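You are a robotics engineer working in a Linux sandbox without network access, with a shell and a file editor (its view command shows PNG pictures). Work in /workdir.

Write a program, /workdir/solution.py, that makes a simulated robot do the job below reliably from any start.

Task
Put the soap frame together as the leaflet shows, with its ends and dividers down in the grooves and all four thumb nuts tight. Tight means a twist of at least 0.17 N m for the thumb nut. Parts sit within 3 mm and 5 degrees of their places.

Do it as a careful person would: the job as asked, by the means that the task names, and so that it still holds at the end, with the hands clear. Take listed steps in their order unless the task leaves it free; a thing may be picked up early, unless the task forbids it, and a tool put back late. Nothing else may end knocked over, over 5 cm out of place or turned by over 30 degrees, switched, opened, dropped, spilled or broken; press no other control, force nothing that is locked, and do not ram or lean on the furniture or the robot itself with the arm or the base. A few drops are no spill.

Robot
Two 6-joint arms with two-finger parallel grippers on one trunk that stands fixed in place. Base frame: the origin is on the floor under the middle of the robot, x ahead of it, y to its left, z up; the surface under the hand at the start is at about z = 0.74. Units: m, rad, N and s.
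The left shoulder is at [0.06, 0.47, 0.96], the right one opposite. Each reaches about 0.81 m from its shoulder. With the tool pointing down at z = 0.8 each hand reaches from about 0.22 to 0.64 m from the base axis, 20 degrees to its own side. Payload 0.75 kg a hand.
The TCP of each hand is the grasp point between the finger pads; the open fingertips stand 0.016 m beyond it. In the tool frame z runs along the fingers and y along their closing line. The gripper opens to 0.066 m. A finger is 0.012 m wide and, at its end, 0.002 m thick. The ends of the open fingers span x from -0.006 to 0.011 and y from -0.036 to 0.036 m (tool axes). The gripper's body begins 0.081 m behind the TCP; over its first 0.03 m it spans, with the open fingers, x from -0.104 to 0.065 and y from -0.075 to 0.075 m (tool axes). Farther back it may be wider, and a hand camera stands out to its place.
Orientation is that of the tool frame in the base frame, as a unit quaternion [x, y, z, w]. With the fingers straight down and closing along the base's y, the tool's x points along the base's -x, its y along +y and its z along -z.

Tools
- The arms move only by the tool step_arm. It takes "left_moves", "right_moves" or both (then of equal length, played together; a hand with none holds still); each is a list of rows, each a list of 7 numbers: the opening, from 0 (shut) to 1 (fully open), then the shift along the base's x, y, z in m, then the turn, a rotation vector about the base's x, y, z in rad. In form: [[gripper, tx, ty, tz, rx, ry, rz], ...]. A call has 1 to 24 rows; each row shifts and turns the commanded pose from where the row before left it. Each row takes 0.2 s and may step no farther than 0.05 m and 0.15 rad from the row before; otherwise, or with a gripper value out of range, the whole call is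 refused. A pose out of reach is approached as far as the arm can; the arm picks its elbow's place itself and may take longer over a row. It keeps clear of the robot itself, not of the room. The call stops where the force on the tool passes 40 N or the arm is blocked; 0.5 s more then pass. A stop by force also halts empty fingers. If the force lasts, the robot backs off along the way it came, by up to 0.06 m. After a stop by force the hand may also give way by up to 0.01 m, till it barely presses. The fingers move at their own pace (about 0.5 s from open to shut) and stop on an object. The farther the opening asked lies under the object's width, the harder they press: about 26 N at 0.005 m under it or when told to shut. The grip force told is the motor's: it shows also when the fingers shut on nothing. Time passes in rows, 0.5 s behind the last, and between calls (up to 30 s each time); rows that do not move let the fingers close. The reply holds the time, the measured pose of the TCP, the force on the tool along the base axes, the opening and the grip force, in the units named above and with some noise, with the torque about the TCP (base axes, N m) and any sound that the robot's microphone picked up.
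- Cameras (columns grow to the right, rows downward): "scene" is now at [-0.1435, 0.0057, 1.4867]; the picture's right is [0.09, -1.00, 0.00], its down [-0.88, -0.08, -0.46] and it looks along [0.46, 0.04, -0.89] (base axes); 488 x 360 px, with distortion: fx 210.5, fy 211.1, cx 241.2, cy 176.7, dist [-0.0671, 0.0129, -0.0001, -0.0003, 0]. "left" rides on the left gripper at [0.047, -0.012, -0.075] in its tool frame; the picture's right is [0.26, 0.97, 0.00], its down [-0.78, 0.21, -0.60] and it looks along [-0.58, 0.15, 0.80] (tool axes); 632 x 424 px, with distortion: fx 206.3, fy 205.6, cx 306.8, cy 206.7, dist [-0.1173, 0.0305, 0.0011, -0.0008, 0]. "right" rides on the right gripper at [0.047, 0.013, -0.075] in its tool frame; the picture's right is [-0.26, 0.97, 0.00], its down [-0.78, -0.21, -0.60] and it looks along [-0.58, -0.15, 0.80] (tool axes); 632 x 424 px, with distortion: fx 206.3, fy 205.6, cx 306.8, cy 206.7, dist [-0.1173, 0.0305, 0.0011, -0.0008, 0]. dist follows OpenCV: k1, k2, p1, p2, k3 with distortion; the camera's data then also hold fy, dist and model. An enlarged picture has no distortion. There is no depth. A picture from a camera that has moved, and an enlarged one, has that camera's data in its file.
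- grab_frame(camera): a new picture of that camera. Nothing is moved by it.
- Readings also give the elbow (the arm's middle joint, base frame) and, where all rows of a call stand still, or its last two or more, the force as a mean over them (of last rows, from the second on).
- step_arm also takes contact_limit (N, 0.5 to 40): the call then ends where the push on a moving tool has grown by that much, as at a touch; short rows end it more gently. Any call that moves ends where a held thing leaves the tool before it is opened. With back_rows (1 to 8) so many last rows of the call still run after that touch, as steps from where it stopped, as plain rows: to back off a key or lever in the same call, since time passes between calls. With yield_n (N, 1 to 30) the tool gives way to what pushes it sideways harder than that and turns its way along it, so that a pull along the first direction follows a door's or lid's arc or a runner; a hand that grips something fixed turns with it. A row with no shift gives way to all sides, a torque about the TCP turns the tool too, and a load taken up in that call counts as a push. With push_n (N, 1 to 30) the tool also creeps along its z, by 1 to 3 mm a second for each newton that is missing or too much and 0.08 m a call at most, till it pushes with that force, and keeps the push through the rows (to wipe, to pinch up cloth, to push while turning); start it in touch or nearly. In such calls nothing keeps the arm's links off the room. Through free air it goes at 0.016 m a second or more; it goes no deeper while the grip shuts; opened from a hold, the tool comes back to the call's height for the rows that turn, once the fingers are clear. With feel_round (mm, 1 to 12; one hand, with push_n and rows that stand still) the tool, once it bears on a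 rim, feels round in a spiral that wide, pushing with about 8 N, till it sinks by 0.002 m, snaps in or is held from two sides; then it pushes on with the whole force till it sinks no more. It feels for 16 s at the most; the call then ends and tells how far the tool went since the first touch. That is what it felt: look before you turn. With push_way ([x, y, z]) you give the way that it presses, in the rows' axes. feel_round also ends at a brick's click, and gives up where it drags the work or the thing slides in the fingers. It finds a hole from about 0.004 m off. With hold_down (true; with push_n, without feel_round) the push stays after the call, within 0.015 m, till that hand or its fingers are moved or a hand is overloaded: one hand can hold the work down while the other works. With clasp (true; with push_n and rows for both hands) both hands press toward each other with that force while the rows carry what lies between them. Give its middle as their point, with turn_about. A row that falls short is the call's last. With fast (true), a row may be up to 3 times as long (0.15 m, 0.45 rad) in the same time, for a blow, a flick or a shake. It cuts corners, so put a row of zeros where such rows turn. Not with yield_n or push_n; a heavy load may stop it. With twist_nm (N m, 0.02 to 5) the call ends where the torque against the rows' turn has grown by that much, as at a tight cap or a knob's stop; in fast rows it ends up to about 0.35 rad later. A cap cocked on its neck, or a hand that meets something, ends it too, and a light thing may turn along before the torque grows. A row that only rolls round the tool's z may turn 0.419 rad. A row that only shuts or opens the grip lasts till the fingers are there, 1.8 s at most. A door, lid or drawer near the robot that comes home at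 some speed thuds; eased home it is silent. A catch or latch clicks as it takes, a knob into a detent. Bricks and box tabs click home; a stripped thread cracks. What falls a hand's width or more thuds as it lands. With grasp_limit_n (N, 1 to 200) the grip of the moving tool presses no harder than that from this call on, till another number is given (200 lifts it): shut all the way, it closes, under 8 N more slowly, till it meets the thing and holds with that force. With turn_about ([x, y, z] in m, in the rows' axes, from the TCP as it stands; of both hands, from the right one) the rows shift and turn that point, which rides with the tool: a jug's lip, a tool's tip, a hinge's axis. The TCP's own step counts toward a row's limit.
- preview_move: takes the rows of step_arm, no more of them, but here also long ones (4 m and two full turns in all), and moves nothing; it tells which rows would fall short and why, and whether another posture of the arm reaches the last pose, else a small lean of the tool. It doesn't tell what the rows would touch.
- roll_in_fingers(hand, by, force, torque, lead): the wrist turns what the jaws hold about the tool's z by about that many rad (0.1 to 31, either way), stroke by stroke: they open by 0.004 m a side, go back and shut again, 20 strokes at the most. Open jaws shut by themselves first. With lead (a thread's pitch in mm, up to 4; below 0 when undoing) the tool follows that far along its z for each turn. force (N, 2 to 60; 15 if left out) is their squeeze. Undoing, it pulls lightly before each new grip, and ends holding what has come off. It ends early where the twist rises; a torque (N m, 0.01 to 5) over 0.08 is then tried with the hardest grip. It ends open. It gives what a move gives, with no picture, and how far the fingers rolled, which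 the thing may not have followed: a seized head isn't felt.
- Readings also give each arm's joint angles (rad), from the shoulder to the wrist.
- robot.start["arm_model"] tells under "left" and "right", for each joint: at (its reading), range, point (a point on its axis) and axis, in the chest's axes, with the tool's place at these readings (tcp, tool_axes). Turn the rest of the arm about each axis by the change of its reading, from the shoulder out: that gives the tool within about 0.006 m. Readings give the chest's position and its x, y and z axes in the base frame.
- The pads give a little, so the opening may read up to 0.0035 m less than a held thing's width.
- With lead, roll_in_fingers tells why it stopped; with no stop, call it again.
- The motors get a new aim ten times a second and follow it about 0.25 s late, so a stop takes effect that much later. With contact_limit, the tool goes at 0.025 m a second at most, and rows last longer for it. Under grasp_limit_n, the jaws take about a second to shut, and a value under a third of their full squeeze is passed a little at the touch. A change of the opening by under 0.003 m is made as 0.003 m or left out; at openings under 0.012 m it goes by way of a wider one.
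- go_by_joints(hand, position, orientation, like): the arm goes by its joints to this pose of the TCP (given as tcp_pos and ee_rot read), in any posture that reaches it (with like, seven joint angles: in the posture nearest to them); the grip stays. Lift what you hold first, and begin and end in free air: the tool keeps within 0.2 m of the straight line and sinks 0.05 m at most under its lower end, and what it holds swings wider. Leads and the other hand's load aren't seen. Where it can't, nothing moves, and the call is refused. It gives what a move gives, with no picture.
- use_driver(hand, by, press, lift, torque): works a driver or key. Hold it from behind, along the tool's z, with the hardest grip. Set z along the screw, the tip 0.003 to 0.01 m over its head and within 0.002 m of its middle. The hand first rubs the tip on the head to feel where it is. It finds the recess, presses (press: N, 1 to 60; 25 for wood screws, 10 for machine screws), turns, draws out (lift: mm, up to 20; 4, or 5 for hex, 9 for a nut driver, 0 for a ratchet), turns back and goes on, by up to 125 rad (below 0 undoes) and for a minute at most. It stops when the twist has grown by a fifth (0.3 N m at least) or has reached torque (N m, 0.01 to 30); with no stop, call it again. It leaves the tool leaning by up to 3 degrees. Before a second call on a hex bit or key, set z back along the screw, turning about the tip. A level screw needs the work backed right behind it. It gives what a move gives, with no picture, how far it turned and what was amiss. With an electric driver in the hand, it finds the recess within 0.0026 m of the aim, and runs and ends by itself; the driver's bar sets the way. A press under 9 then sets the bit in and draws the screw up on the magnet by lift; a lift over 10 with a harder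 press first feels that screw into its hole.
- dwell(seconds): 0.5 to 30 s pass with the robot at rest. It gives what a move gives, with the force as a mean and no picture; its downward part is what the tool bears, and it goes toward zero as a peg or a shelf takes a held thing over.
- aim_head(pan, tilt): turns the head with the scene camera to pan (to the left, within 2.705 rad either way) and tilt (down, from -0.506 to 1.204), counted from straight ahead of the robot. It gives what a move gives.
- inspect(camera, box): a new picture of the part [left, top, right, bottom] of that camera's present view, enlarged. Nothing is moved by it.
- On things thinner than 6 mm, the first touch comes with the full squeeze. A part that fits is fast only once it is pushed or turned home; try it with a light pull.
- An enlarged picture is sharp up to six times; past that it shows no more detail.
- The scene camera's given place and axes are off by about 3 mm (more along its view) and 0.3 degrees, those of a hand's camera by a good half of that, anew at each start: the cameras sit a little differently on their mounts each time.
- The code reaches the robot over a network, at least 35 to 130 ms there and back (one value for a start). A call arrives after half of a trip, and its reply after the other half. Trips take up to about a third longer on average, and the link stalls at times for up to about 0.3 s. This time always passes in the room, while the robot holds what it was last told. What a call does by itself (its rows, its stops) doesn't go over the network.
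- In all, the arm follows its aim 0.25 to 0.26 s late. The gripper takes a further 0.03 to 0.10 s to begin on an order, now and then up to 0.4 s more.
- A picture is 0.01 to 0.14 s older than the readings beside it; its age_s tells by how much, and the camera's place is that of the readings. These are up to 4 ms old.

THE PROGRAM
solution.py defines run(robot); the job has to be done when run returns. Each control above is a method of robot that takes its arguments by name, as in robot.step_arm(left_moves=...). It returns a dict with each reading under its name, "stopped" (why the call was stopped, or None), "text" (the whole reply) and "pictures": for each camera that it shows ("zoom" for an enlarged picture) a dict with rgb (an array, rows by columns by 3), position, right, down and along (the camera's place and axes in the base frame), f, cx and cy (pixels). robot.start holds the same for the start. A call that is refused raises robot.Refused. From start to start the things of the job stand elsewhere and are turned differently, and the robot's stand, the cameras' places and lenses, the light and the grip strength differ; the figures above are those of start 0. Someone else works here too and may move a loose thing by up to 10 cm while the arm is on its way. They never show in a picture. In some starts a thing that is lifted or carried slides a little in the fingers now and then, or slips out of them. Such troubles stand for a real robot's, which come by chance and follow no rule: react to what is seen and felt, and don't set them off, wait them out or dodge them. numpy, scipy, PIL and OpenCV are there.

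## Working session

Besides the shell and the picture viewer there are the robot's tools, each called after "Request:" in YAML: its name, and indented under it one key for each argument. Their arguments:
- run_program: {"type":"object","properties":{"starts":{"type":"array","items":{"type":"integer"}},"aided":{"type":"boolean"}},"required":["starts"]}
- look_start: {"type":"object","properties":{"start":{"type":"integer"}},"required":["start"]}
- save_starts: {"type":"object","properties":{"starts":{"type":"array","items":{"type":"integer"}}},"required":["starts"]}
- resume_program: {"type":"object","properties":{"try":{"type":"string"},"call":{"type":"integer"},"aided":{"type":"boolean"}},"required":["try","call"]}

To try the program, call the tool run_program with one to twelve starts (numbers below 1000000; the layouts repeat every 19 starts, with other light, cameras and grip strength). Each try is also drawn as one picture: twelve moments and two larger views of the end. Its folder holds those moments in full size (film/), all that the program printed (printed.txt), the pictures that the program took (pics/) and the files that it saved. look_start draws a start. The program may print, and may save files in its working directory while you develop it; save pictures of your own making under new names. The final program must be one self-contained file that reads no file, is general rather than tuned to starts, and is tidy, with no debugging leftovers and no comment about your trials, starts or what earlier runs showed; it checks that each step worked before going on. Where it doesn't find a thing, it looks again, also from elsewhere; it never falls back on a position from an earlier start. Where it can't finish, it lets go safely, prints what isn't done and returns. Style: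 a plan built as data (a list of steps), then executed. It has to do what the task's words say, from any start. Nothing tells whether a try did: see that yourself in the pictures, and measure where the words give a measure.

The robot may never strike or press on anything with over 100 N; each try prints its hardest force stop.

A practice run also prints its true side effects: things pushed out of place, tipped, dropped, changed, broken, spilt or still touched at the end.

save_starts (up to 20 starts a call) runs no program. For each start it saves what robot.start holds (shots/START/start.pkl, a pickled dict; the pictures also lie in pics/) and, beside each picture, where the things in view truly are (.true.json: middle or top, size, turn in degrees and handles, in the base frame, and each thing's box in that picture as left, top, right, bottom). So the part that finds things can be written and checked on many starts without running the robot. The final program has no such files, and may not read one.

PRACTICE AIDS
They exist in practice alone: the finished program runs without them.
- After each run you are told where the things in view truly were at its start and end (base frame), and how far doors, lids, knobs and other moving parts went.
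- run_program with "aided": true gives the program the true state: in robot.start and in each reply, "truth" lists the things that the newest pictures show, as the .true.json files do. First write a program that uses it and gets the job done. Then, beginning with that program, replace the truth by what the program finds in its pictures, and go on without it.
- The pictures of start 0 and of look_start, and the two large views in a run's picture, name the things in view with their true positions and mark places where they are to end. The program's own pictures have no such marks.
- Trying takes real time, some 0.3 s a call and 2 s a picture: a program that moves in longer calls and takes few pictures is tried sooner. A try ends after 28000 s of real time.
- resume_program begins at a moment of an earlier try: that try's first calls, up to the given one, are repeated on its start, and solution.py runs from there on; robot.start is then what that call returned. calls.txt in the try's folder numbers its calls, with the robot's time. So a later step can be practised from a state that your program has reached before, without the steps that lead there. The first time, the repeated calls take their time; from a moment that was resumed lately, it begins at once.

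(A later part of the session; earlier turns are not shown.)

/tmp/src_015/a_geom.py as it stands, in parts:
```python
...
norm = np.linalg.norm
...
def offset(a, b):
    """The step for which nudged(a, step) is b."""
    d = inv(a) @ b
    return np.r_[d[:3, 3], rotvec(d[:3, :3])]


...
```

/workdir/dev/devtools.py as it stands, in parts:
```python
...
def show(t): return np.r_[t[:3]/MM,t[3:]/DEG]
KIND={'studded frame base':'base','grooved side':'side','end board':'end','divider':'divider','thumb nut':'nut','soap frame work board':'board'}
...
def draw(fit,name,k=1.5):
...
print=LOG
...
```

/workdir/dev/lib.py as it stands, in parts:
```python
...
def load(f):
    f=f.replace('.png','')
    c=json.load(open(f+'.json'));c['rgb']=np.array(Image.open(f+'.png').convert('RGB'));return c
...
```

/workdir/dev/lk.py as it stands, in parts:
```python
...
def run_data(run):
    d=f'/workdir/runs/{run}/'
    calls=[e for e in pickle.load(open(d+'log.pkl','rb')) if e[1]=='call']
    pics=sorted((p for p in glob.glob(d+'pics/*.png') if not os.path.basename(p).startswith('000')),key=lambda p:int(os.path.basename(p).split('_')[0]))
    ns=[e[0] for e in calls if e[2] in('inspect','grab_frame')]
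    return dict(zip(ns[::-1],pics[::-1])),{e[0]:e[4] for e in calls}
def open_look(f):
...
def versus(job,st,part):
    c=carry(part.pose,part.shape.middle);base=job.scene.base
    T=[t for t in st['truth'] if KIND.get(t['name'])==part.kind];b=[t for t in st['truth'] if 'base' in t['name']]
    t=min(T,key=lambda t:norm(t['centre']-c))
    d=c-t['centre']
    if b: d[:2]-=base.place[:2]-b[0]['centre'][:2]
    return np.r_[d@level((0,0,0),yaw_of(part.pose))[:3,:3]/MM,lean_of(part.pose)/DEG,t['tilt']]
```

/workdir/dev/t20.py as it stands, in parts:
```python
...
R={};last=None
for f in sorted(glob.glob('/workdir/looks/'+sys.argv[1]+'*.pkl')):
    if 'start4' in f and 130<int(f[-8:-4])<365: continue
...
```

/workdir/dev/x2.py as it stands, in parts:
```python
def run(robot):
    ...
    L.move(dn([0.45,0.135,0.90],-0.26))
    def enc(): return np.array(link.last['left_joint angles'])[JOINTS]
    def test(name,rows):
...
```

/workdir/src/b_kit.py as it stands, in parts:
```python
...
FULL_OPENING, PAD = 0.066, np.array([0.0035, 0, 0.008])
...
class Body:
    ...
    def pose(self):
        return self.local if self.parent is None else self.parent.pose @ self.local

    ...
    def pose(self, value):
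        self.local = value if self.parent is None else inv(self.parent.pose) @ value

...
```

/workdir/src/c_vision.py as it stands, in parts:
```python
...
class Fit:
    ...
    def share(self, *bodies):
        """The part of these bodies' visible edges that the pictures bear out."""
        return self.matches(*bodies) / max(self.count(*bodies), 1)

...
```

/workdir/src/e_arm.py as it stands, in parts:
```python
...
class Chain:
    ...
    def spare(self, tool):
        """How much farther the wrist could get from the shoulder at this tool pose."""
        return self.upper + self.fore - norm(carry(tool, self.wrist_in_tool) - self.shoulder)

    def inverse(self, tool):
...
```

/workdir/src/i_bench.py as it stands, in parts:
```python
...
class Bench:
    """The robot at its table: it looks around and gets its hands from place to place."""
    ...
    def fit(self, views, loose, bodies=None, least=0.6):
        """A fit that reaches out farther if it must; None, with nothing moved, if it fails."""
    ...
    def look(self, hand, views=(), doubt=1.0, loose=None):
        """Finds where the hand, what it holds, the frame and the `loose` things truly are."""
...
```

Request:
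run_program:
  starts: [0,4,6,9,12,17]
  aided: true

```text
start 0: the program ran to its end; ended at 1268 s after 1200 calls; force stops 0; side effects: none; picture: runs/018_start0/film.png
truly, at the start (base frame, m): studded frame base middle [0.429, 0.133, 0.795], turned 165.0 degrees; grooved side middle [0.367, 0.494, 0.779], turned 115.0 degrees; grooved side middle [0.512, 0.455, 0.779], turned -90.0 degrees; end board middle [0.343, -0.011, 0.779], turned -90.0 degrees; end board middle [0.343, -0.057, 0.779], turned -90.0 degrees; divider middle [0.343, -0.103, 0.779], turned -90.0 degrees; divider middle [0.343, -0.149, 0.779], turned -90.0 degrees; divider middle [0.343, -0.195, 0.779], turned -90.0 degrees; thumb nut middle [0.532, -0.2, 0.757], turned -163.0 degrees; thumb nut middle [0.57, -0.094, 0.757], turned 151.0 degrees; thumb nut middle [0.419, -0.24, 0.757], turned -116.0 degrees; thumb nut middle [0.268, -0.073, 0.757], turned -89.0 degrees; soap frame work board middle [0.422, 0.174, 0.751], turned -90.0 degrees
truly, at the end (base frame, m): studded frame base middle [0.381, 0.206, 0.795], turned 174.0 degrees; grooved side middle [0.386, 0.25, 0.799], turned 174.0 degrees; grooved side middle [0.377, 0.161, 0.799], turned -6.0 degrees; end board middle [0.289, 0.213, 0.799], turned 174.0 degrees; end board middle [0.476, 0.197, 0.799], turned 174.0 degrees; divider middle [0.428, 0.2, 0.799], turned -6.0 degrees; divider middle [0.382, 0.207, 0.799], turned -6.0 degrees; divider middle [0.336, 0.211, 0.799], turned -6.0 degrees; thumb nut middle [0.269, 0.261, 0.837], turned -90.0 degrees; thumb nut middle [0.493, 0.15, 0.837], turned -140.0 degrees; thumb nut middle [0.502, 0.238, 0.837], turned 142.0 degrees; thumb nut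 middle [0.26, 0.174, 0.837], turned 87.0 degrees; soap frame work board middle [0.422, 0.174, 0.751], turned -90.0 degrees; soap frame leaflet middle [0.758, 0.142, 0.873], turned -100.0 degrees
real 1823 cpu 132

start 4: the program ran to its end; ended at 1644 s after 1779 calls; force stops 0; side effects: none; picture: runs/018_start4/film.png
truly, at the start (base frame, m): studded frame base middle [0.378, 0.207, 0.795], turned -115.0 degrees; grooved side middle [0.427, 0.489, 0.779], turned -25.0 degrees; grooved side middle [0.55, 0.245, 0.779], turned 102.0 degrees; end board middle [0.345, -0.036, 0.779], turned -91.0 degrees; end board middle [0.344, -0.082, 0.779], turned -91.0 degrees; divider middle [0.343, -0.128, 0.779], turned -91.0 degrees; divider middle [0.343, -0.174, 0.779], turned -91.0 degrees; divider middle [0.342, -0.22, 0.779], turned -91.0 degrees; thumb nut middle [0.539, -0.217, 0.757], turned 83.0 degrees; thumb nut middle [0.559, -0.075, 0.757], turned 122.0 degrees; thumb nut middle [0.546, -0.021, 0.757], turned -68.0 degrees; thumb nut middle [0.292, 0.0, 0.757], turned -48.0 degrees; soap frame work board middle [0.427, 0.148, 0.751], turned -91.0 degrees; soap frame leaflet middle [0.765, 0.202, 0.873], turned -85.0 degrees
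truly, at the end (base frame, m): studded frame base middle [0.361, 0.229, 0.795], turned -111.0 degrees; grooved side middle [0.402, 0.213, 0.799], turned 69.0 degrees; grooved side middle [0.32, 0.246, 0.799], turned -111.0 degrees; end board middle [0.395, 0.317, 0.799], turned 68.0 degrees; end board middle [0.328, 0.142, 0.799], turned 68.0 degrees; divider middle [0.345, 0.186, 0.799], turned 68.0 degrees; divider middle [0.378, 0.272, 0.799], turned 68.0 degrees; divider middle [0.361, 0.229, 0.799], turned 68.0 degrees; thumb nut middle [0.36, 0.104, 0.837], turned -155.0 degrees; thumb nut middle [0.278, 0.136, 0.837], turned 178.0 degrees; thumb nut middle [0.444, 0.322, 0.837], turned 29.0 degrees; thumb nut middle [0.362, 0.354, 0.837], turned 37.0 degrees; soap frame work board middle [0.427, 0.148, 0.751], turned -91.0 degrees
real 2425 cpu 175

start 6: the program ran to its end; ended at 1177 s after 1111 calls; force stops 0; side effects: none; picture: runs/018_start6/film.png
truly, at the start (base frame, m): studded frame base middle [0.487, 0.215, 0.795], turned 92.0 degrees; grooved side middle [0.342, 0.476, 0.779], turned 108.0 degrees; grooved side middle [0.561, 0.478, 0.779], turned -151.0 degrees; end board middle [0.361, -0.022, 0.779], turned -90.0 degrees; end board middle [0.361, -0.068, 0.779], turned -90.0 degrees; divider middle [0.361, -0.114, 0.779], turned -90.0 degrees; divider middle [0.361, -0.16, 0.779], turned -90.0 degrees; divider middle [0.361, -0.206, 0.779], turned -90.0 degrees; thumb nut middle [0.28, -0.107, 0.757], turned -137.0 degrees; thumb nut middle [0.338, 0.108, 0.757], turned -10.0 degrees; thumb nut middle [0.556, 0.016, 0.757], turned -144.0 degrees; thumb nut middle [0.386, -0.292, 0.748], turned 102.0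 degrees; soap frame work board middle [0.442, 0.162, 0.751], turned -90.0 degrees
truly, at the end (base frame, m): studded frame base middle [0.444, 0.244, 0.795], turned 75.0 degrees; grooved side middle [0.487, 0.231, 0.799], turned 75.0 degrees; grooved side middle [0.402, 0.256, 0.799], turned -106.0 degrees; end board middle [0.47, 0.335, 0.799], turned 74.0 degrees; end board middle [0.42, 0.154, 0.799], turned -106.0 degrees; divider middle [0.446, 0.243, 0.799], turned -106.0 degrees; divider middle [0.434, 0.199, 0.799], turned -106.0 degrees; divider middle [0.456, 0.289, 0.799], turned 74.0 degrees; thumb nut middle [0.456, 0.119, 0.837], turned -111.0 degrees; thumb nut middle [0.433, 0.368, 0.837], turned 167.0 degrees; thumb nut middle [0.371, 0.142, 0.837], turned -131.0 degrees; thumb nut middle [0.518, 0.345, 0.837], turned -68.0 degrees; soap frame work board middle [0.442, 0.162, 0.751], turned -90.0 degrees; soap frame leaflet middle [0.755, 0.091, 0.873], turned -85.0 degrees
real 1667 cpu 112

start 9: the program ran to its end; ended at 1610 s after 1572 calls; force stops 0; side effects: lm nut3 on the floor; picture: runs/018_start9/film.png
truly, at the start (base frame, m): studded frame base middle [0.399, 0.066, 0.795], turned 171.0 degrees; grooved side middle [0.389, 0.348, 0.779], turned -13.0 degrees; grooved side middle [0.557, 0.444, 0.779], turned 11.0 degrees; end board middle [0.351, -0.074, 0.779], turned -90.0 degrees; end board middle [0.351, -0.12, 0.779], turned -90.0 degrees; divider middle [0.351, -0.166, 0.779], turned -90.0 degrees; divider middle [0.352, -0.212, 0.779], turned -90.0 degrees; divider middle [0.352, -0.258, 0.779], turned -90.0 degrees; thumb nut middle [0.434, -0.263, 0.757], turned -23.0 degrees; thumb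 nut middle [0.575, 0.015, 0.757], turned -152.0 degrees; thumb nut middle [0.558, -0.155, 0.757], turned 172.0 degrees; thumb nut middle [0.542, -0.068, 0.757], turned -59.0 degrees; soap frame work board middle [0.429, 0.111, 0.751], turned -90.0 degrees
truly, at the end (base frame, m): studded frame base middle [0.38, 0.188, 0.795], turned 176.0 degrees; grooved side middle [0.383, 0.233, 0.799], turned 176.0 degrees; grooved side middle [0.376, 0.145, 0.799], turned -4.0 degrees; end board middle [0.287, 0.195, 0.799], turned -5.0 degrees; end board middle [0.474, 0.183, 0.799], turned -5.0 degrees; divider middle [0.335, 0.192, 0.799], turned 175.0 degrees; divider middle [0.381, 0.189, 0.799], turned -5.0 degrees; divider middle [0.425, 0.187, 0.799], turned 175.0 degrees; thumb nut middle [0.26, 0.153, 0.837], turned 145.0 degrees; thumb nut middle [0.266, 0.241, 0.837], turned 42.0 degrees; thumb nut middle [0.5, 0.224, 0.837], turned -89.0 degrees; soap frame work board middle [0.429, 0.111, 0.751], turned -90.0 degrees; soap frame leaflet middle [0.755, 0.008, 0.873], turned -96.0 degrees
GAVE UP at 15 ('fourth nut',)
real 2219 cpu 187

start 12: the program ran to its end; ended at 1373 s after 1384 calls; force stops 0; side effects: none; picture: runs/018_start12/film.png
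truly, at the start (base frame, m): studded frame base middle [0.412, 0.237, 0.795], turned 81.0 degrees; grooved side middle [0.413, 0.566, 0.779], turned -80.0 degrees; grooved side middle [0.599, 0.564, 0.779], turned 134.0 degrees; end board middle [0.373, 0.055, 0.779], turned -90.0 degrees; end board middle [0.373, 0.009, 0.779], turned -90.0 degrees; divider middle [0.373, -0.037, 0.779], turned -90.0 degrees; divider middle [0.373, -0.083, 0.779], turned -90.0 degrees; divider middle [0.373, -0.129, 0.779], turned -90.0 degrees; thumb nut middle [0.605, 0.159, 0.757], turned -88.0 degrees; thumb nut middle [0.326, -0.19, 0.75], turned 175.0 degrees; thumb nut middle [0.564, 0.109, 0.757], turned -165.0 degrees; thumb nut middle [0.596, -0.074, 0.757], turned 81.0 degrees; soap frame work board middle [0.453, 0.24, 0.751], turned -90.0 degrees
truly, at the end (base frame, m): studded frame base middle [0.385, 0.251, 0.795], turned 80.0 degrees; grooved side middle [0.429, 0.244, 0.799], turned 80.0 degrees; grooved side middle [0.342, 0.259, 0.799], turned -100.0 degrees; end board middle [0.37, 0.159, 0.799], turned -100.0 degrees; end board middle [0.402, 0.344, 0.799], turned 80.0 degrees; divider middle [0.378, 0.207, 0.799], turned 80.0 degrees; divider middle [0.386, 0.252, 0.799], turned -100.0 degrees; divider middle [0.393, 0.296, 0.799], turned -100.0 degrees; thumb nut middle [0.362, 0.374, 0.837], turned -165.0 degrees; thumb nut middle [0.322, 0.143, 0.837], turned -32.0 degrees; thumb nut middle [0.408, 0.128, 0.837], turned 130.0 degrees; thumb nut middle [0.449, 0.358, 0.837], turned -47.0 degrees; soap frame work board middle [0.453, 0.24, 0.751], turned -90.0 degrees; soap frame leaflet middle [0.753, 0.209, 0.873], turned -86.0 degrees
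real 2024 cpu 143

start 17: the program ran to its end; ended at 1087 s after 981 calls; force stops 7, the hardest at 63 N; side effects: lm panel2 is still touched; picture: runs/018_start17/film.png
truly, at the start (base frame, m): studded frame base middle [0.441, 0.222, 0.795], turned -18.0 degrees; grooved side middle [0.444, 0.499, 0.779], turned 94.0 degrees; grooved side middle [0.529, 0.492, 0.779], turned -106.0 degrees; end board middle [0.389, 0.0, 0.779], turned -90.0 degrees; end board middle [0.389, -0.046, 0.779], turned -90.0 degrees; divider middle [0.389, -0.092, 0.779], turned -90.0 degrees; divider middle [0.389, -0.138, 0.779], turned -90.0 degrees; divider middle [0.389, -0.184, 0.779], turned -90.0 degrees; thumb nut middle [0.591, -0.069, 0.757], turned 35.0 degrees; thumb nut middle [0.537, -0.1, 0.757], turned -53.0 degrees; thumb nut middle [0.353, 0.066, 0.757], turned -30.0 degrees; thumb nut middle [0.576, -0.204, 0.757], turned 93.0 degrees; soap frame work board middle [0.468, 0.185, 0.751], turned -90.0 degrees
truly, at the end (base frame, m): studded frame base middle [0.443, 0.213, 0.795], turned -18.0 degrees; grooved side middle [0.43, 0.172, 0.799], turned -18.0 degrees; grooved side middle [0.457, 0.255, 0.799], turned 162.0 degrees; end board middle [0.532, 0.184, 0.799], turned 162.0 degrees; end board middle [0.354, 0.243, 0.799], turned -18.0 degrees; divider middle [0.444, 0.212, 0.799], turned -18.0 degrees; divider middle [0.4, 0.228, 0.799], turned 162.0 degrees; divider middle [0.487, 0.199, 0.799], turned 162.0 degrees; thumb nut middle [0.591, -0.069, 0.757], turned 35.0 degrees; thumb nut middle [0.54, 0.135, 0.843], turned -68.0 degrees; thumb nut middle [0.568, 0.218, 0.837], turned 88.0 degrees; thumb nut middle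 [0.318, 0.208, 0.837], turned 25.0 degrees; soap frame work board middle [0.469, 0.185, 0.751], turned -90.0 degrees; soap frame leaflet middle [0.813, 0.107, 0.873], turned -102.0 degrees
GAVE UP at 13 ('third nut',)
real 1444 cpu 117
```

```bash
cd /workdir && cat > dev/sum.py <<'E'
import sys,re,glob
for d in sorted(glob.glob(f'/workdir/runs/{sys.argv[1]}*'),key=lambda d:int(d.split('start')[1])):
    L=open(d+'/detail.txt').read().split('\n');out=[];msgs=[];cur=None
    for l in L:
        if l.startswith('=='):
            w=l.split();cur=dict(n=w[1]+('T' if 'screw' in w[2] else w[4][0] if w[2]=='place' else ''),c=0,s=0,tw=None,a='');out.append(cur)
        elif cur is None: continue
        elif 'CAUGHT' in l: cur['c']+=1
        elif 'nut z' in l: cur['s']+=1
        elif ' twist ' in l and 'q6' in l: cur['tw']=max(cur['tw'] or 0,float(l.split('twist')[1].split()[0]))
        elif m:=re.match(r'\d+ t\d+ (\w+)',l): cur['a']+={'pick':'p','insert':'i','hand_over':'h','set_down':'_','slide_base':'S'}.get(m[1],m[1])
        elif re.match(r'\d+ (place|screw_down|find_kit|check\w*|Not done)',l) or 'Error' in l: msgs.append(l[:130])
        elif 'survey lost' in l and 'lost []' not in l: msgs.append(l.split('leaflet [')[0])
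    print(d.split('/')[-1],' '.join(o['n']+':'+o['a']+(f"c{o['c']}" if o['c'] else '')+(f"s{o['s']}/{o['tw']}" if o['s'] else '') for o in out[1:]))
    k=int(sys.argv[2]) if len(sys.argv)>2 else 8
    for m in msgs[:k]: print('    ',m)
    if len(msgs)>k: print('     ...',len(msgs))
E
python3 dev/sum.py 018 14
```

```text
018_start0 1s:pic1 2s:pic2 3e:Spi 4e:pi 5d:phi 6d:phi 7d:phi 8n:pi 9T:s8/0.37 10n:p_ppi 11T:s8/0.4 12n:p_pi 13T:s8/0.27 14n:p__pi 15T:s8/0.32
     624 place second nut: the nut is not seen where it was thought to be
     1002 place fourth nut: the base is no longer seen where it was
018_start4 1s:pi 2s:pic1 3e:pi 4e:pi 5d:phi 6d:phipipi 7d:phi 8n:pi 9T:s8/0.4 10n:piic8 11T:s8/0.3 12n:piiiic31 13T:s9/0.39 14n:piiic17 15T:s8/0.3
     325 place second divider: the divider is not down in its seat
     377 place second divider: the divider is not down in its seat
     752 place second nut: the nut does not enter its seat
     1015 place third nut: the nut does not enter its seat
     1109 place third nut: the nut does not enter its seat
     1188 place third nut: the nut does not enter its seat
     1392 screw_down third nut: the left arm was stopped: stopped in row 1 (left hand): the held thing left the tool; the commanded pos
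     1530 place fourth nut: the nut does not enter its seat
     1616 place fourth nut: the nut does not enter its seat
018_start6 1s:pi 2s:pi 3e:Spi 4e:pi 5d:phic1 6d:phi 7d:phi 8n:pi 9T:s8/0.36 10n:pic1 11T:s9/0.32 12n:pp_pi 13T:s8/0.3 14n:pi 15T:s8/0.31
     763 place third nut: the left camera shows other things than expected
018_start9 1s:pic4 2s:pphhic1 3e:Spi 4e:phi 5d:pipipipi 6d:phipic2 7d:phipi 8n:pi 9T:s8/0.39 10n:p__pi 11T:s8/0.37 12n:pi 13T:s9/0.32 14n:p_pipic3 15T:s7/None
     126 place second side: the left arm was stopped: stopped in row 4 (left hand): the held thing left the tool; the commanded pose is
     382 place first divider: the divider is not down in its seat
     434 place first divider: the divider is not down in its seat
     484 place first divider: the divider is not down in its seat
     596 place second divider: the divider is not down in its seat
     720 place third divider: the divider is not down in its seat
     947 place second nut: the base is no longer seen where it was
     1373 place fourth nut: the nut is not seen where it was thought to be
     1458 screw_down fourth nut: the left fingers shut to 5.0 mm, which does not fit the nut
     1481 screw_down fourth nut: the left fingers shut to 5.0 mm, which does not fit the nut
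     1503 screw_down fourth nut: the left fingers shut to 5.0 mm, which does not fit the nut
     1526 screw_down fourth nut: the left fingers shut to 5.0 mm, which does not fit the nut
     1547 screw_down fourth nut: the left fingers shut to 5.0 mm, which does not fit the nut
     1572 screw_down fourth nut: the left fingers shut to 5.0 mm, which does not fit the nut
018_start12 1s:pic1 2s:pi 3e:pi 4e:pi 5d:pi 6d:phipic1 7d:phi 8n:pi 9T:s8/0.4 10n:pi 11T:s8/0.39 12n:piiiic24 13T:s8/0.32 14n:p_pi 15T:s8/0.34
     291 place second divider: the divider is not down in its seat
     857 place third nut: the nut does not enter its seat
     963 place third nut: the nut does not enter its seat
     1052 place third nut: the nut does not enter its seat
018_start17 1s:pi 2s:pic1 3e:pi 4e:pi 5d:phi 6d:phi 7d:phi 8n:Spi 9T:s8/0.25 10n:pi_ppic8 11T:s8/0.33 12n:p_pi 13T:SSSSSS
     385 place first nut: the left arm was stopped: stopped in row 1 (left hand): the force on the tool passed its limit at 58 N (the r
     659 place second nut: the nut does not enter its seat
     685 place second nut: the nut is not seen where it was thought to be
     906 screw_down third nut: the left arm was stopped: stopped in row 1 (left hand): the force on the tool passed its limit at 50 N (
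     921 screw_down third nut: the left arm was stopped: stopped in row 1 (left hand): the force on the tool passed its limit at 54 N (
     936 screw_down third nut: the left arm was stopped: stopped in row 1 (left hand): the force on the tool passed its limit at 57 N (
     951 screw_down third nut: the left arm was stopped: stopped in row 1 (left hand): the force on the tool passed its limit at 63 N (
     966 screw_down third nut: the left arm was stopped: stopped in row 1 (left hand): the force on the tool passed its limit at 47 N (
     981 screw_down third nut: the left arm was stopped: stopped in row 1 (left hand): the force on the tool passed its limit at 49 N (
```

```bash
cd /workdir && cat > dev/d.sh <<'E'
#!/bin/bash
# d.sh run from to
cat /workdir/runs/$1/detail.txt | grep -v '^bo\[' | cut -c1-200 | tr -s ' ' | sed 's/\[ /[/g' | awk -v a=$2 -v b=$3 '$1+0>=a && $1+0<=b'
E
chmod +x dev/d.sh; grep -h "left at" runs/018_start{4,9,12}/detail.txt | tr -s ' ' | sed 's/left at//' | tr '\n' ';'; echo; dev/d.sh 018_start4 925 990; dev/d.sh 018_start9 1335 1460
```

```text
62  [ 0.6 -0.3 -0. 0.1 0.2 -0.2];130  [-0.7 -0.7 0. -0.1 -0.1 0. ];168  [ 0.9 -0.5 0.1 0.2 0.2 -0. ];210  [ 0.2 0.7 -0.1 0.1 -0.3 -0.2];267  [-0.4 -0.7 0.2 -0.1 0. -0.3];325  [ 2.4 4.6 1. 5. -1.3 -0.2];377  [ 2.5 3.3 0.1 4.7 -1.7 -0.9];426  [-0.2 -0.5 0.3 -0.1 -1. -1. ];486  [ 0.1 0.9 0.1 -0.2 -0.5 -0.5];527  [ 0. -0.1 5.9 -0.2 -0.2 0. ];786  [ 0.3 -0.4 6. -0.9 -0.4 -0. ];1289  [ 0. 0.2 5.9 -0.5 -0.3 -0. ];1665  [ 0. 0.1 6.5 -0. -0.7 -0. ];117  [-0.2 0.3 0. -0.1 -0.1 -0.1];225  [-0.6 -0.2 0. 0.1 0.1 -0.4];283  [-0.1 0.8 -0.1 -0. 0.3 -0.3];336  [ 0.4 1.3 -0.1 -0.2 0.1 -0.5];382  [-0.7 2.2 1.5 3.8 -0.9 0.4];434  [ 0.8 4.5 0.3 3.7 0.1 -0.4];484  [ 0.5 3.4 0.1 3.1 -0.5 -0.4];536  [ 1. -1.3 -0. -0.8 0.4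 -0.3];596  [ 0. 4.6 0.4 4.5 0.3 -0.6];663  [-0.2 2.6 0.1 3.1 -0.3 -0.1];720  [-1. 4.6 0.4 4.6 -0.7 -0.8];773  [ 0. 2.8 0.3 3.9 -0.2 -0.4];817  [-0.2 0.1 6.8 0.5 1.2 -0. ];1008  [-0.1 0.1 5.1 -0.1 0.1 0.1];1177  [-0.9 -0.1 5.5 0.4 0.7 -0. ];1435  [ 0.1 -0.1 5.4 -0. 0.1 -0. ];72  [-0.8 -0.5 0.1 -0.2 -0.1 -0. ];122  [-0.2 0.4 0.2 0.1 0.1 0.1];158  [ 0. -0.4 0.7 0.1 0.6 0. ];197  [ 0.8 0.4 -0.2 0.1 -0.6 0.4];235  [ 0.6 -0.1 0.3 -0.2 -0.5 -0.2];291  [ 0.9 4.9 0.4 4.9 -0.6 0.4];357  [ 0.3 0. 1.2 -0.7 -1.2 -0.4];416  [ 0.5 -0.7 0.3 -0.3 -0.9 -0. ];455  [ 0. 0.4 5.9 0.9 -0.5 0.2];617  [ 0.5 -0.5 6.3 -0.5 -0.4 -0. ];1089  [ 0.1 0.4 6.5 0.7 -0.6 -0.1];1275  [ 0.5 0.1 6.1 -0.1 -0.2 -0.1];
927 look l derr [-1. -10.7 -3.4 -1.2 -0. -1.1] sh 0.92 nut:0.87
931 look l derr [1.8 -1. 0.1 0.2 -0. 0.3] sh 0.88 nut:0.85
940 t930 insert left 3 (-3,-39)
944 look l derr [3.9 12.4 7.8 1.4 -0.5 0.7] sh 0.87
948 look l derr [1.3 -0.7 0.1 -0.2 -0.1 -0.5] sh 0.85
951 settled in 2 [-0.4 -1. 17.3 -0.4 -0.2 0.6] sunk [0.4 -0.2 13.9 0.3 -0.6 0.4]
951 CAUGHT
956 look l derr [0.3 -0.2 0.2 0. 0. -0. ] sh 0.87
960 settled in 3 [-0. -1.1 17.3 -0.5 0.4 0.3] sunk [1.3 0.2 13.9 0.1 -0.3 0.2]
960 CAUGHT
965 look l derr [-0.1 0.3 -0.2 -0. -0.1 -0. ] sh 0.88
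967 settled in 1 [-0.6 -1. 16.9 -0.6 1. 0.4] sunk [-0. -0.5 13.7 0.1 0.3 -0. ]
967 CAUGHT
972 look l derr [-0.3 0.1 0. -0.1 0.1 0.1] sh 0.89
975 settled in 2 [-0.4 -1.2 16.8 -0.4 0.6 1. ] sunk [0.3 -0.6 13.9 0.1 -0.3 0.7]
975 CAUGHT
980 look l derr [0.5 -0.1 0.1 0.1 0. -0.1] sh 0.86
988 settled in 7 [-0. -1.4 17. -0.7 0.1 0.6] sunk [0.3 -0.7 13.9 0. -0.5 0.3]
988 CAUGHT
1337 t1391 insert left 1 (1,-0)
1341 look l derr [5.1 -9.3 4.2 0. 0.3 2.4] sh 0.67
1345 look l derr [-1.1 -0.4 -0.5 -0.2 -0. -0.5] sh 0.61
1351 settled in 5 [1. -0.6 16.3 -0. -0.9 0.9] sunk [1.7 -0.6 13.1 0.1 -0.8 0.9]
1351 CAUGHT
1356 look l derr [0.6 0.2 0.7 -0.1 0.2 0. ] sh 0.62
1363 settled in 6 [0.3 0. 15.8 -0.2 -0.1 -0.2] sunk [-0.6 -0.2 8.9 0. 0.2 -0.2]
1366 look l derr [-0.3 0. -0.5 -0. -0. -0.1] sh 0.60
1366 seen [-0.8 -0.2 7.9 0.1 0.9 -0.3]
1373 place fourth nut: the nut is not seen where it was thought to be
1382 survey lost [] leaflet [755.4 2.2] -97
1382 t0 pick left 2 (0,0)
1386 look l derr [-1.4 2.9 0.3 0.2 -0.2 0.6] sh 0.90 nut:0.93
1390 look l derr [-0.4 0.4 -0.6 -0.1 -0. -0.5] sh 0.91 nut:0.85
1397 t1445 insert left 1 (1,-0)
1401 look l derr [-0.7 -0.6 -0.1 0. -0.1 0. ] sh 0.90
1405 look l derr [0.5 0.3 0.1 -0.1 0.2 0. ] sh 0.90
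1408 settled in 2 [0.5 -0.2 17.1 -0.2 0.2 -0.9] sunk [0.6 0.5 11.9 0.1 0.2 -0.9]
1408 CAUGHT
1413 look l derr [-0.2 -0.1 0.3 0.2 -0. -0.1] sh 0.90
1416 settled in 2 [1. -0.3 17.2 -0.1 -0.8 0.6] sunk [-1. 0. 11.8 0.1 -0.1 0.8]
1416 CAUGHT
1421 look l derr [-0.4 0.1 -0. -0.1 0.1 -0. ] sh 0.90
1425 settled in 3 [0.7 0.1 16. -0.3 -0.2 -0.3] sunk [0.5 0.6 10.4 -0. 0.2 -0.4]
1428 look l derr [0.1 -0.1 -0.1 -0. -0.2 0. ] sh 0.90
1428 seen [0.9 0.2 10.1 -0.1 0.3 -0.4]
1435 look l derr [1.2 -0.1 0.4 0.1 0.1 0.4] sh 0.92 nut:0.90
1435 left at [0.1 -0.1 5.4 -0. 0.1 -0. ]
1439 look l derr [-0.4 0.8 -0.3 0.1 0.4 -0.5] sh 0.91
1442 look l derr [-1.1 0.3 -0.2 -0.2 -0.1 -0.2] sh 0.88
1444 settled in 2 [-0.1 0.5 1. -0.3 0. -0. ] nut z 6.06 T[0.496, 0.138, 0.843]42,0
1452 look l derr [-0.5 0.3 -0.1 -0. 0. 0.2] sh 0.84
1455 settled in 3 [0.5 -0. -0.4 -0.1 0.4 0.3] nut z 0.50 T[0.501, 0.225, 0.837]-89,0
1458 screw_down fourth nut: the left fingers shut to 5.0 mm, which does not fit the nut
```

```bash
cd /workdir && cat > dev/tr.py <<'E'
# tr.py run kind hand calls...: the thing of that kind nearest to the hand
import pickle,sys,numpy as np
log=pickle.load(open(f'/workdir/runs/{sys.argv[1]}/log.pkl','rb'))
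calls={e[0]:e for e in log if e[1]=='call'}
pat,h=sys.argv[2:4];ns=[]
for a in sys.argv[4:]: ns+=list(range(int(a.split('-')[0]),int(a.split('-')[-1])+1))
for n in ns:
    r=calls[n][4];m=n
    while h+'_tcp_pos' not in calls[m][4]: m-=1
    q=calls[m][4];tr=r.get('truth') or []
    b=[t for t in tr if 'base' in t['name']];T=[t for t in tr if pat in t['name']];s=''
    if T:
        t=min(T,key=lambda t:np.linalg.norm(np.array(t['centre'])-q[h+'_tcp_pos']));s=f"{t['centre']} y{t['yaw']:.0f} t{t['tilt']}"
        if b: s+=f" base {b[0]['centre']} y{b[0]['yaw']:.0f} t{b[0]['tilt']}"
    print(n,calls[n][2][:4],len(calls[n][3].get(h+'_moves',[])),np.round(q[h+'_tcp_pos'],3),'w%.1f'%(q[h+'_width']*1e3),np.round(q[h+'_contact_force']),s,(r.get('stopped') or '')[:60],*[l for l in r['text'].split('\n') if 'ound' in l])
E
python3 dev/tr.py 018_start9 nut left 1366-1373 1444-1451; sed -i "s#'/workdir/looks/'+sys.argv\[1\]+'\*.pkl'#sys.argv[1]#" dev/t20.py; cat > dev/t23.py <<'E'
# t23.py run from to : redo those looks, compare the held or loose part with the truth
exec(open('/workdir/dev/lk.py').read())
Bench.dev_look=lambda *a:None
for f in sorted(glob.glob(f'/workdir/runs/{sys.argv[1]}/look*.pkl')):
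    n=int(f[-8:-4])
    if not any(int(a.split('-')[0])<=n<=int(a.split('-')[-1]) for a in sys.argv[2:]): continue
    job,st,args=open_look(f);h=args[0];p=h.held or next((b for b in args[3] if b.kind in KIND.values()),None)
    try: fit=job.look(*args);s='%.2f %.2f'%(fit.share(),fit.share(p) if p else 0);draw(fit,f'{n}.jpg',1)
    except Setback as e: s=str(e);draw(job.last_fit,f'{n}.jpg',1)
    print(n,p and p.kind,p and st['truth'] and versus(job,st,p),s,show(offset(pose(PAD),h.pads.local)) if h.held else '')
E
python3 dev/t23.py 018_start4 944-1000 1270-1289 | tr -s ' '
```

```text
1366 grab 0 [0.497 0.136 0.859] w22.8 [-8.  6.  1.] [0.495, 0.138, 0.844] y42 t2 base [0.381, 0.189, 0.795] y176 t0 
1367 step 1 [0.498 0.135 0.861] w22.8 [-10.   8.  -3.] [0.495, 0.138, 0.846] y42 t2 base [0.381, 0.189, 0.795] y176 t0 
1368 step 1 [0.498 0.135 0.861] w45.8 [ 1. -1. -1.] [0.495, 0.138, 0.843] y42 t0 base [0.381, 0.189, 0.795] y176 t0 
1369 step 4 [0.5   0.134 0.892] w45.8 [ 5. -3. -7.] [0.495, 0.138, 0.843] y42 t0 base [0.381, 0.189, 0.795] y176 t0 
1370 step 2 [0.502 0.133 0.916] w45.8 [ 2. -2. -6.] [0.495, 0.138, 0.843] y42 t0 base [0.381, 0.189, 0.795] y176 t0 
1371 insp 0 [0.502 0.133 0.916] w45.8 [ 2. -2. -6.] [0.495, 0.138, 0.843] y42 t0 base [0.381, 0.189, 0.795] y176 t0 
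1372 insp 0 [0.502 0.133 0.916] w45.8 [ 2. -2. -6.] [0.495, 0.138, 0.843] y42 t0 base [0.381, 0.189, 0.795] y176 t0 
1373 grab 0 [0.502 0.133 0.916] w45.8 [ 2. -2. -6.] [0.495, 0.138, 0.843] y42 t0 base [0.381, 0.189, 0.795] y176 t0 
1444 step 1 [0.493 0.136 0.858] w45.8 [-8.  4. -4.] [0.496, 0.138, 0.843] y42 t0 base [0.381, 0.189, 0.795] y177 t0 
1445 step 1 [0.493 0.136 0.858] w22.8 [-3.  2. -1.] [0.495, 0.137, 0.843] y42 t0 base [0.381, 0.189, 0.795] y176 t0 
1446 step 1 [0.493 0.136 0.858] w22.8 [-4.  3.  0.] [0.495, 0.137, 0.843] y42 t0 base [0.381, 0.189, 0.795] y176 t0 
1447 step 14 [0.494 0.132 0.865] w22.8 [ 9. -7.  4.] [0.496, 0.134, 0.85] y93 t0 base [0.381, 0.189, 0.795] y176 t0 
1448 step 1 [0.494 0.131 0.865] w22.8 [ 14. -11.   3.] [0.497, 0.133, 0.85] y93 t1 base [0.381, 0.189, 0.795] y176 t0 
1449 step 1 [0.494 0.131 0.865] w45.8 [14. -8.  0.] [0.501, 0.225, 0.837] y-89 t0 base [0.381, 0.189, 0.795] y176 t0 
1450 step 14 [0.495 0.131 0.867] w45.8 [12. -9.  1.] [0.501, 0.225, 0.837] y-89 t0 base [0.381, 0.189, 0.795] y176 t0 
1451 insp 0 [0.495 0.131 0.867] w45.8 [12. -9.  1.] [0.501, 0.225, 0.837] y-89 t0 base [0.381, 0.189, 0.795] y176 t0 
944 nut [-3.8 -0.5 1.6 1.7 3. ] 0.87 0.77 [ 2.2 -0.1 0.8 -0.2 0.8 0.2]
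948 nut [-4. -1.1 0.7 0.8 2. ] 0.85 0.79 [ 2.3 -0.2 0.6 -0.3 0.8 0.3]
956 nut [-4. -1.5 1.4 0.8 2. ] 0.87 0.69 [ 2.3 -0.3 0.4 -0.5 1.3 0.4]
965 nut [-4.4 -0.5 1.5 0.3 1. ] 0.88 0.69 [ 2.3 -0.3 0.5 -0.5 1.3 0.5]
972 nut [-3.6 -0.9 1.4 0.3 2. ] 0.89 0.78 [ 2. -0.1 0.7 -0.5 1.5 0.4]
980 nut [-3.8 -1. 0.9 0.4 1. ] 0.86 0.72 [ 2.2 -0.2 0.3 -0.5 2. 0.4]
993 nut [-4.1 -1.1 1.3 0.3 1. ] 0.88 0.75 [ 2.1 -0.1 0.3 -0.4 2.3 0.3]
1000 nut [-4.8 -0.8 1.4 0.5 1. ] 0.86 0.69 [ 2.2 -0.1 -0. -0.3 2.5 0.2]
1274 nut [-3.3 -0.5 1.2 0.4 2. ] 0.86 0.67 [ 1.8 -0.1 0.9 -0.6 4.5 0.4]
1282 nut [-2.9 -0.4 1. 0.8 2. ] 0.85 0.66 [ 1.9 0. 0.7 -0.6 5.2 0.5]
1289 nut [-0. -0.2 -0.1 0.5 0. ] 0.88 0.79 
```

```bash
cd /workdir && cat > /tmp/q.py <<'E'
exec(open('/workdir/dev/lk.py').read())
np.set_printoptions(precision=3)
run='018_start9';P,R=run_data(run)
log=pickle.load(open(f'/workdir/runs/{run}/log.pkl','rb'))
for n in (1442,1452):
    job,st,a=open_look(f'/workdir/runs/{run}/look{n}.pkl');h=a[0]
    print(n,'spare read %.4f aim %.4f'%(h.chain.spare(h.read),h.chain.spare(h.aim)),h.q,h.chain.inverse(h.aim),'\n',h.learned)
for n in (1440,1444,1446,1447,1448,1449,1450,1453): print(n,R[n]['time_s'],R[n]['left_joint angles'],R[n]['text'][:100].replace('\n',' ') if n==1447 else '')
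print(R[1447]['text'][-400:])
E
python3 /tmp/q.py
```

```text
1442 spare read 0.0585 aim 0.0581 [0.625 0.754 1.082 0.081 1.266 2.697] [0.634 0.747 1.079 0.071 1.271 2.702] 
 [[ 0.003 -0.     0.009 -0.007  0.002  0.   ]
 [ 0.005 -0.002  0.001 -0.005 -0.003  0.002]]
1452 spare read 0.0561 aim 0.0554 [0.635 0.752 1.064 0.076 1.269 2.702] [0.641 0.728 1.058 0.069 1.276 2.702] 
 [[ 0.003 -0.     0.002 -0.008  0.003  0.001]
 [ 0.006 -0.003 -0.001 -0.007 -0.001  0.001]]
1440 1476.9 [0.625, 0.756, 0.0, 1.082, 0.08, 1.265, 2.697] 
1444 1479.2 [0.628, 0.763, 0.0, 1.073, 0.08, 1.274, 2.697] 
1446 1481.0 [0.627, 0.763, 0.0, 1.073, 0.086, 1.274, 2.697] 
1447 1484.5 [0.637, 0.754, 0.0, 1.065, 0.075, 1.271, -2.688] time_s: 1484.5 left_tcp_pos: [0.4936, 0.1317, 0.8651] left_ee_rot: [0.996, -0.08, 0.003, 0.044] left
1448 1485.3 [0.637, 0.754, 0.0, 1.066, 0.073, 1.264, -2.686] 
1449 1486.3 [0.637, 0.754, 0.0, 1.068, 0.073, 1.262, -2.686] 
1450 1489.8 [0.635, 0.754, 0.0, 1.061, 0.077, 1.271, 2.702] 
1453 1491.3 [0.63, 0.768, 0.0, 1.07, 0.077, 1.267, 2.698] 
right_wrist_torque: [-0.13, -0.27, -0.03]
right_width: 0.0458
right_finger_force: 0.1
right_joint angles: [-0.574, -0.337, 0.0, 1.944, 0.003, 1.576, -0.546]
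right_elbow: [0.0239, -0.4471, 1.263]
left joints allow a turn about the tool's z of: [0.349, -5.76]
chest position: [-0.0002, -0.0002, 0.9599]
chest axes: [[1.0, 0.0, 0.0001], [0.0, 1.0, 0.0], [-0.0001, 0.0, 1.0]]
head pan, tilt: [0.0, 1.049]
```

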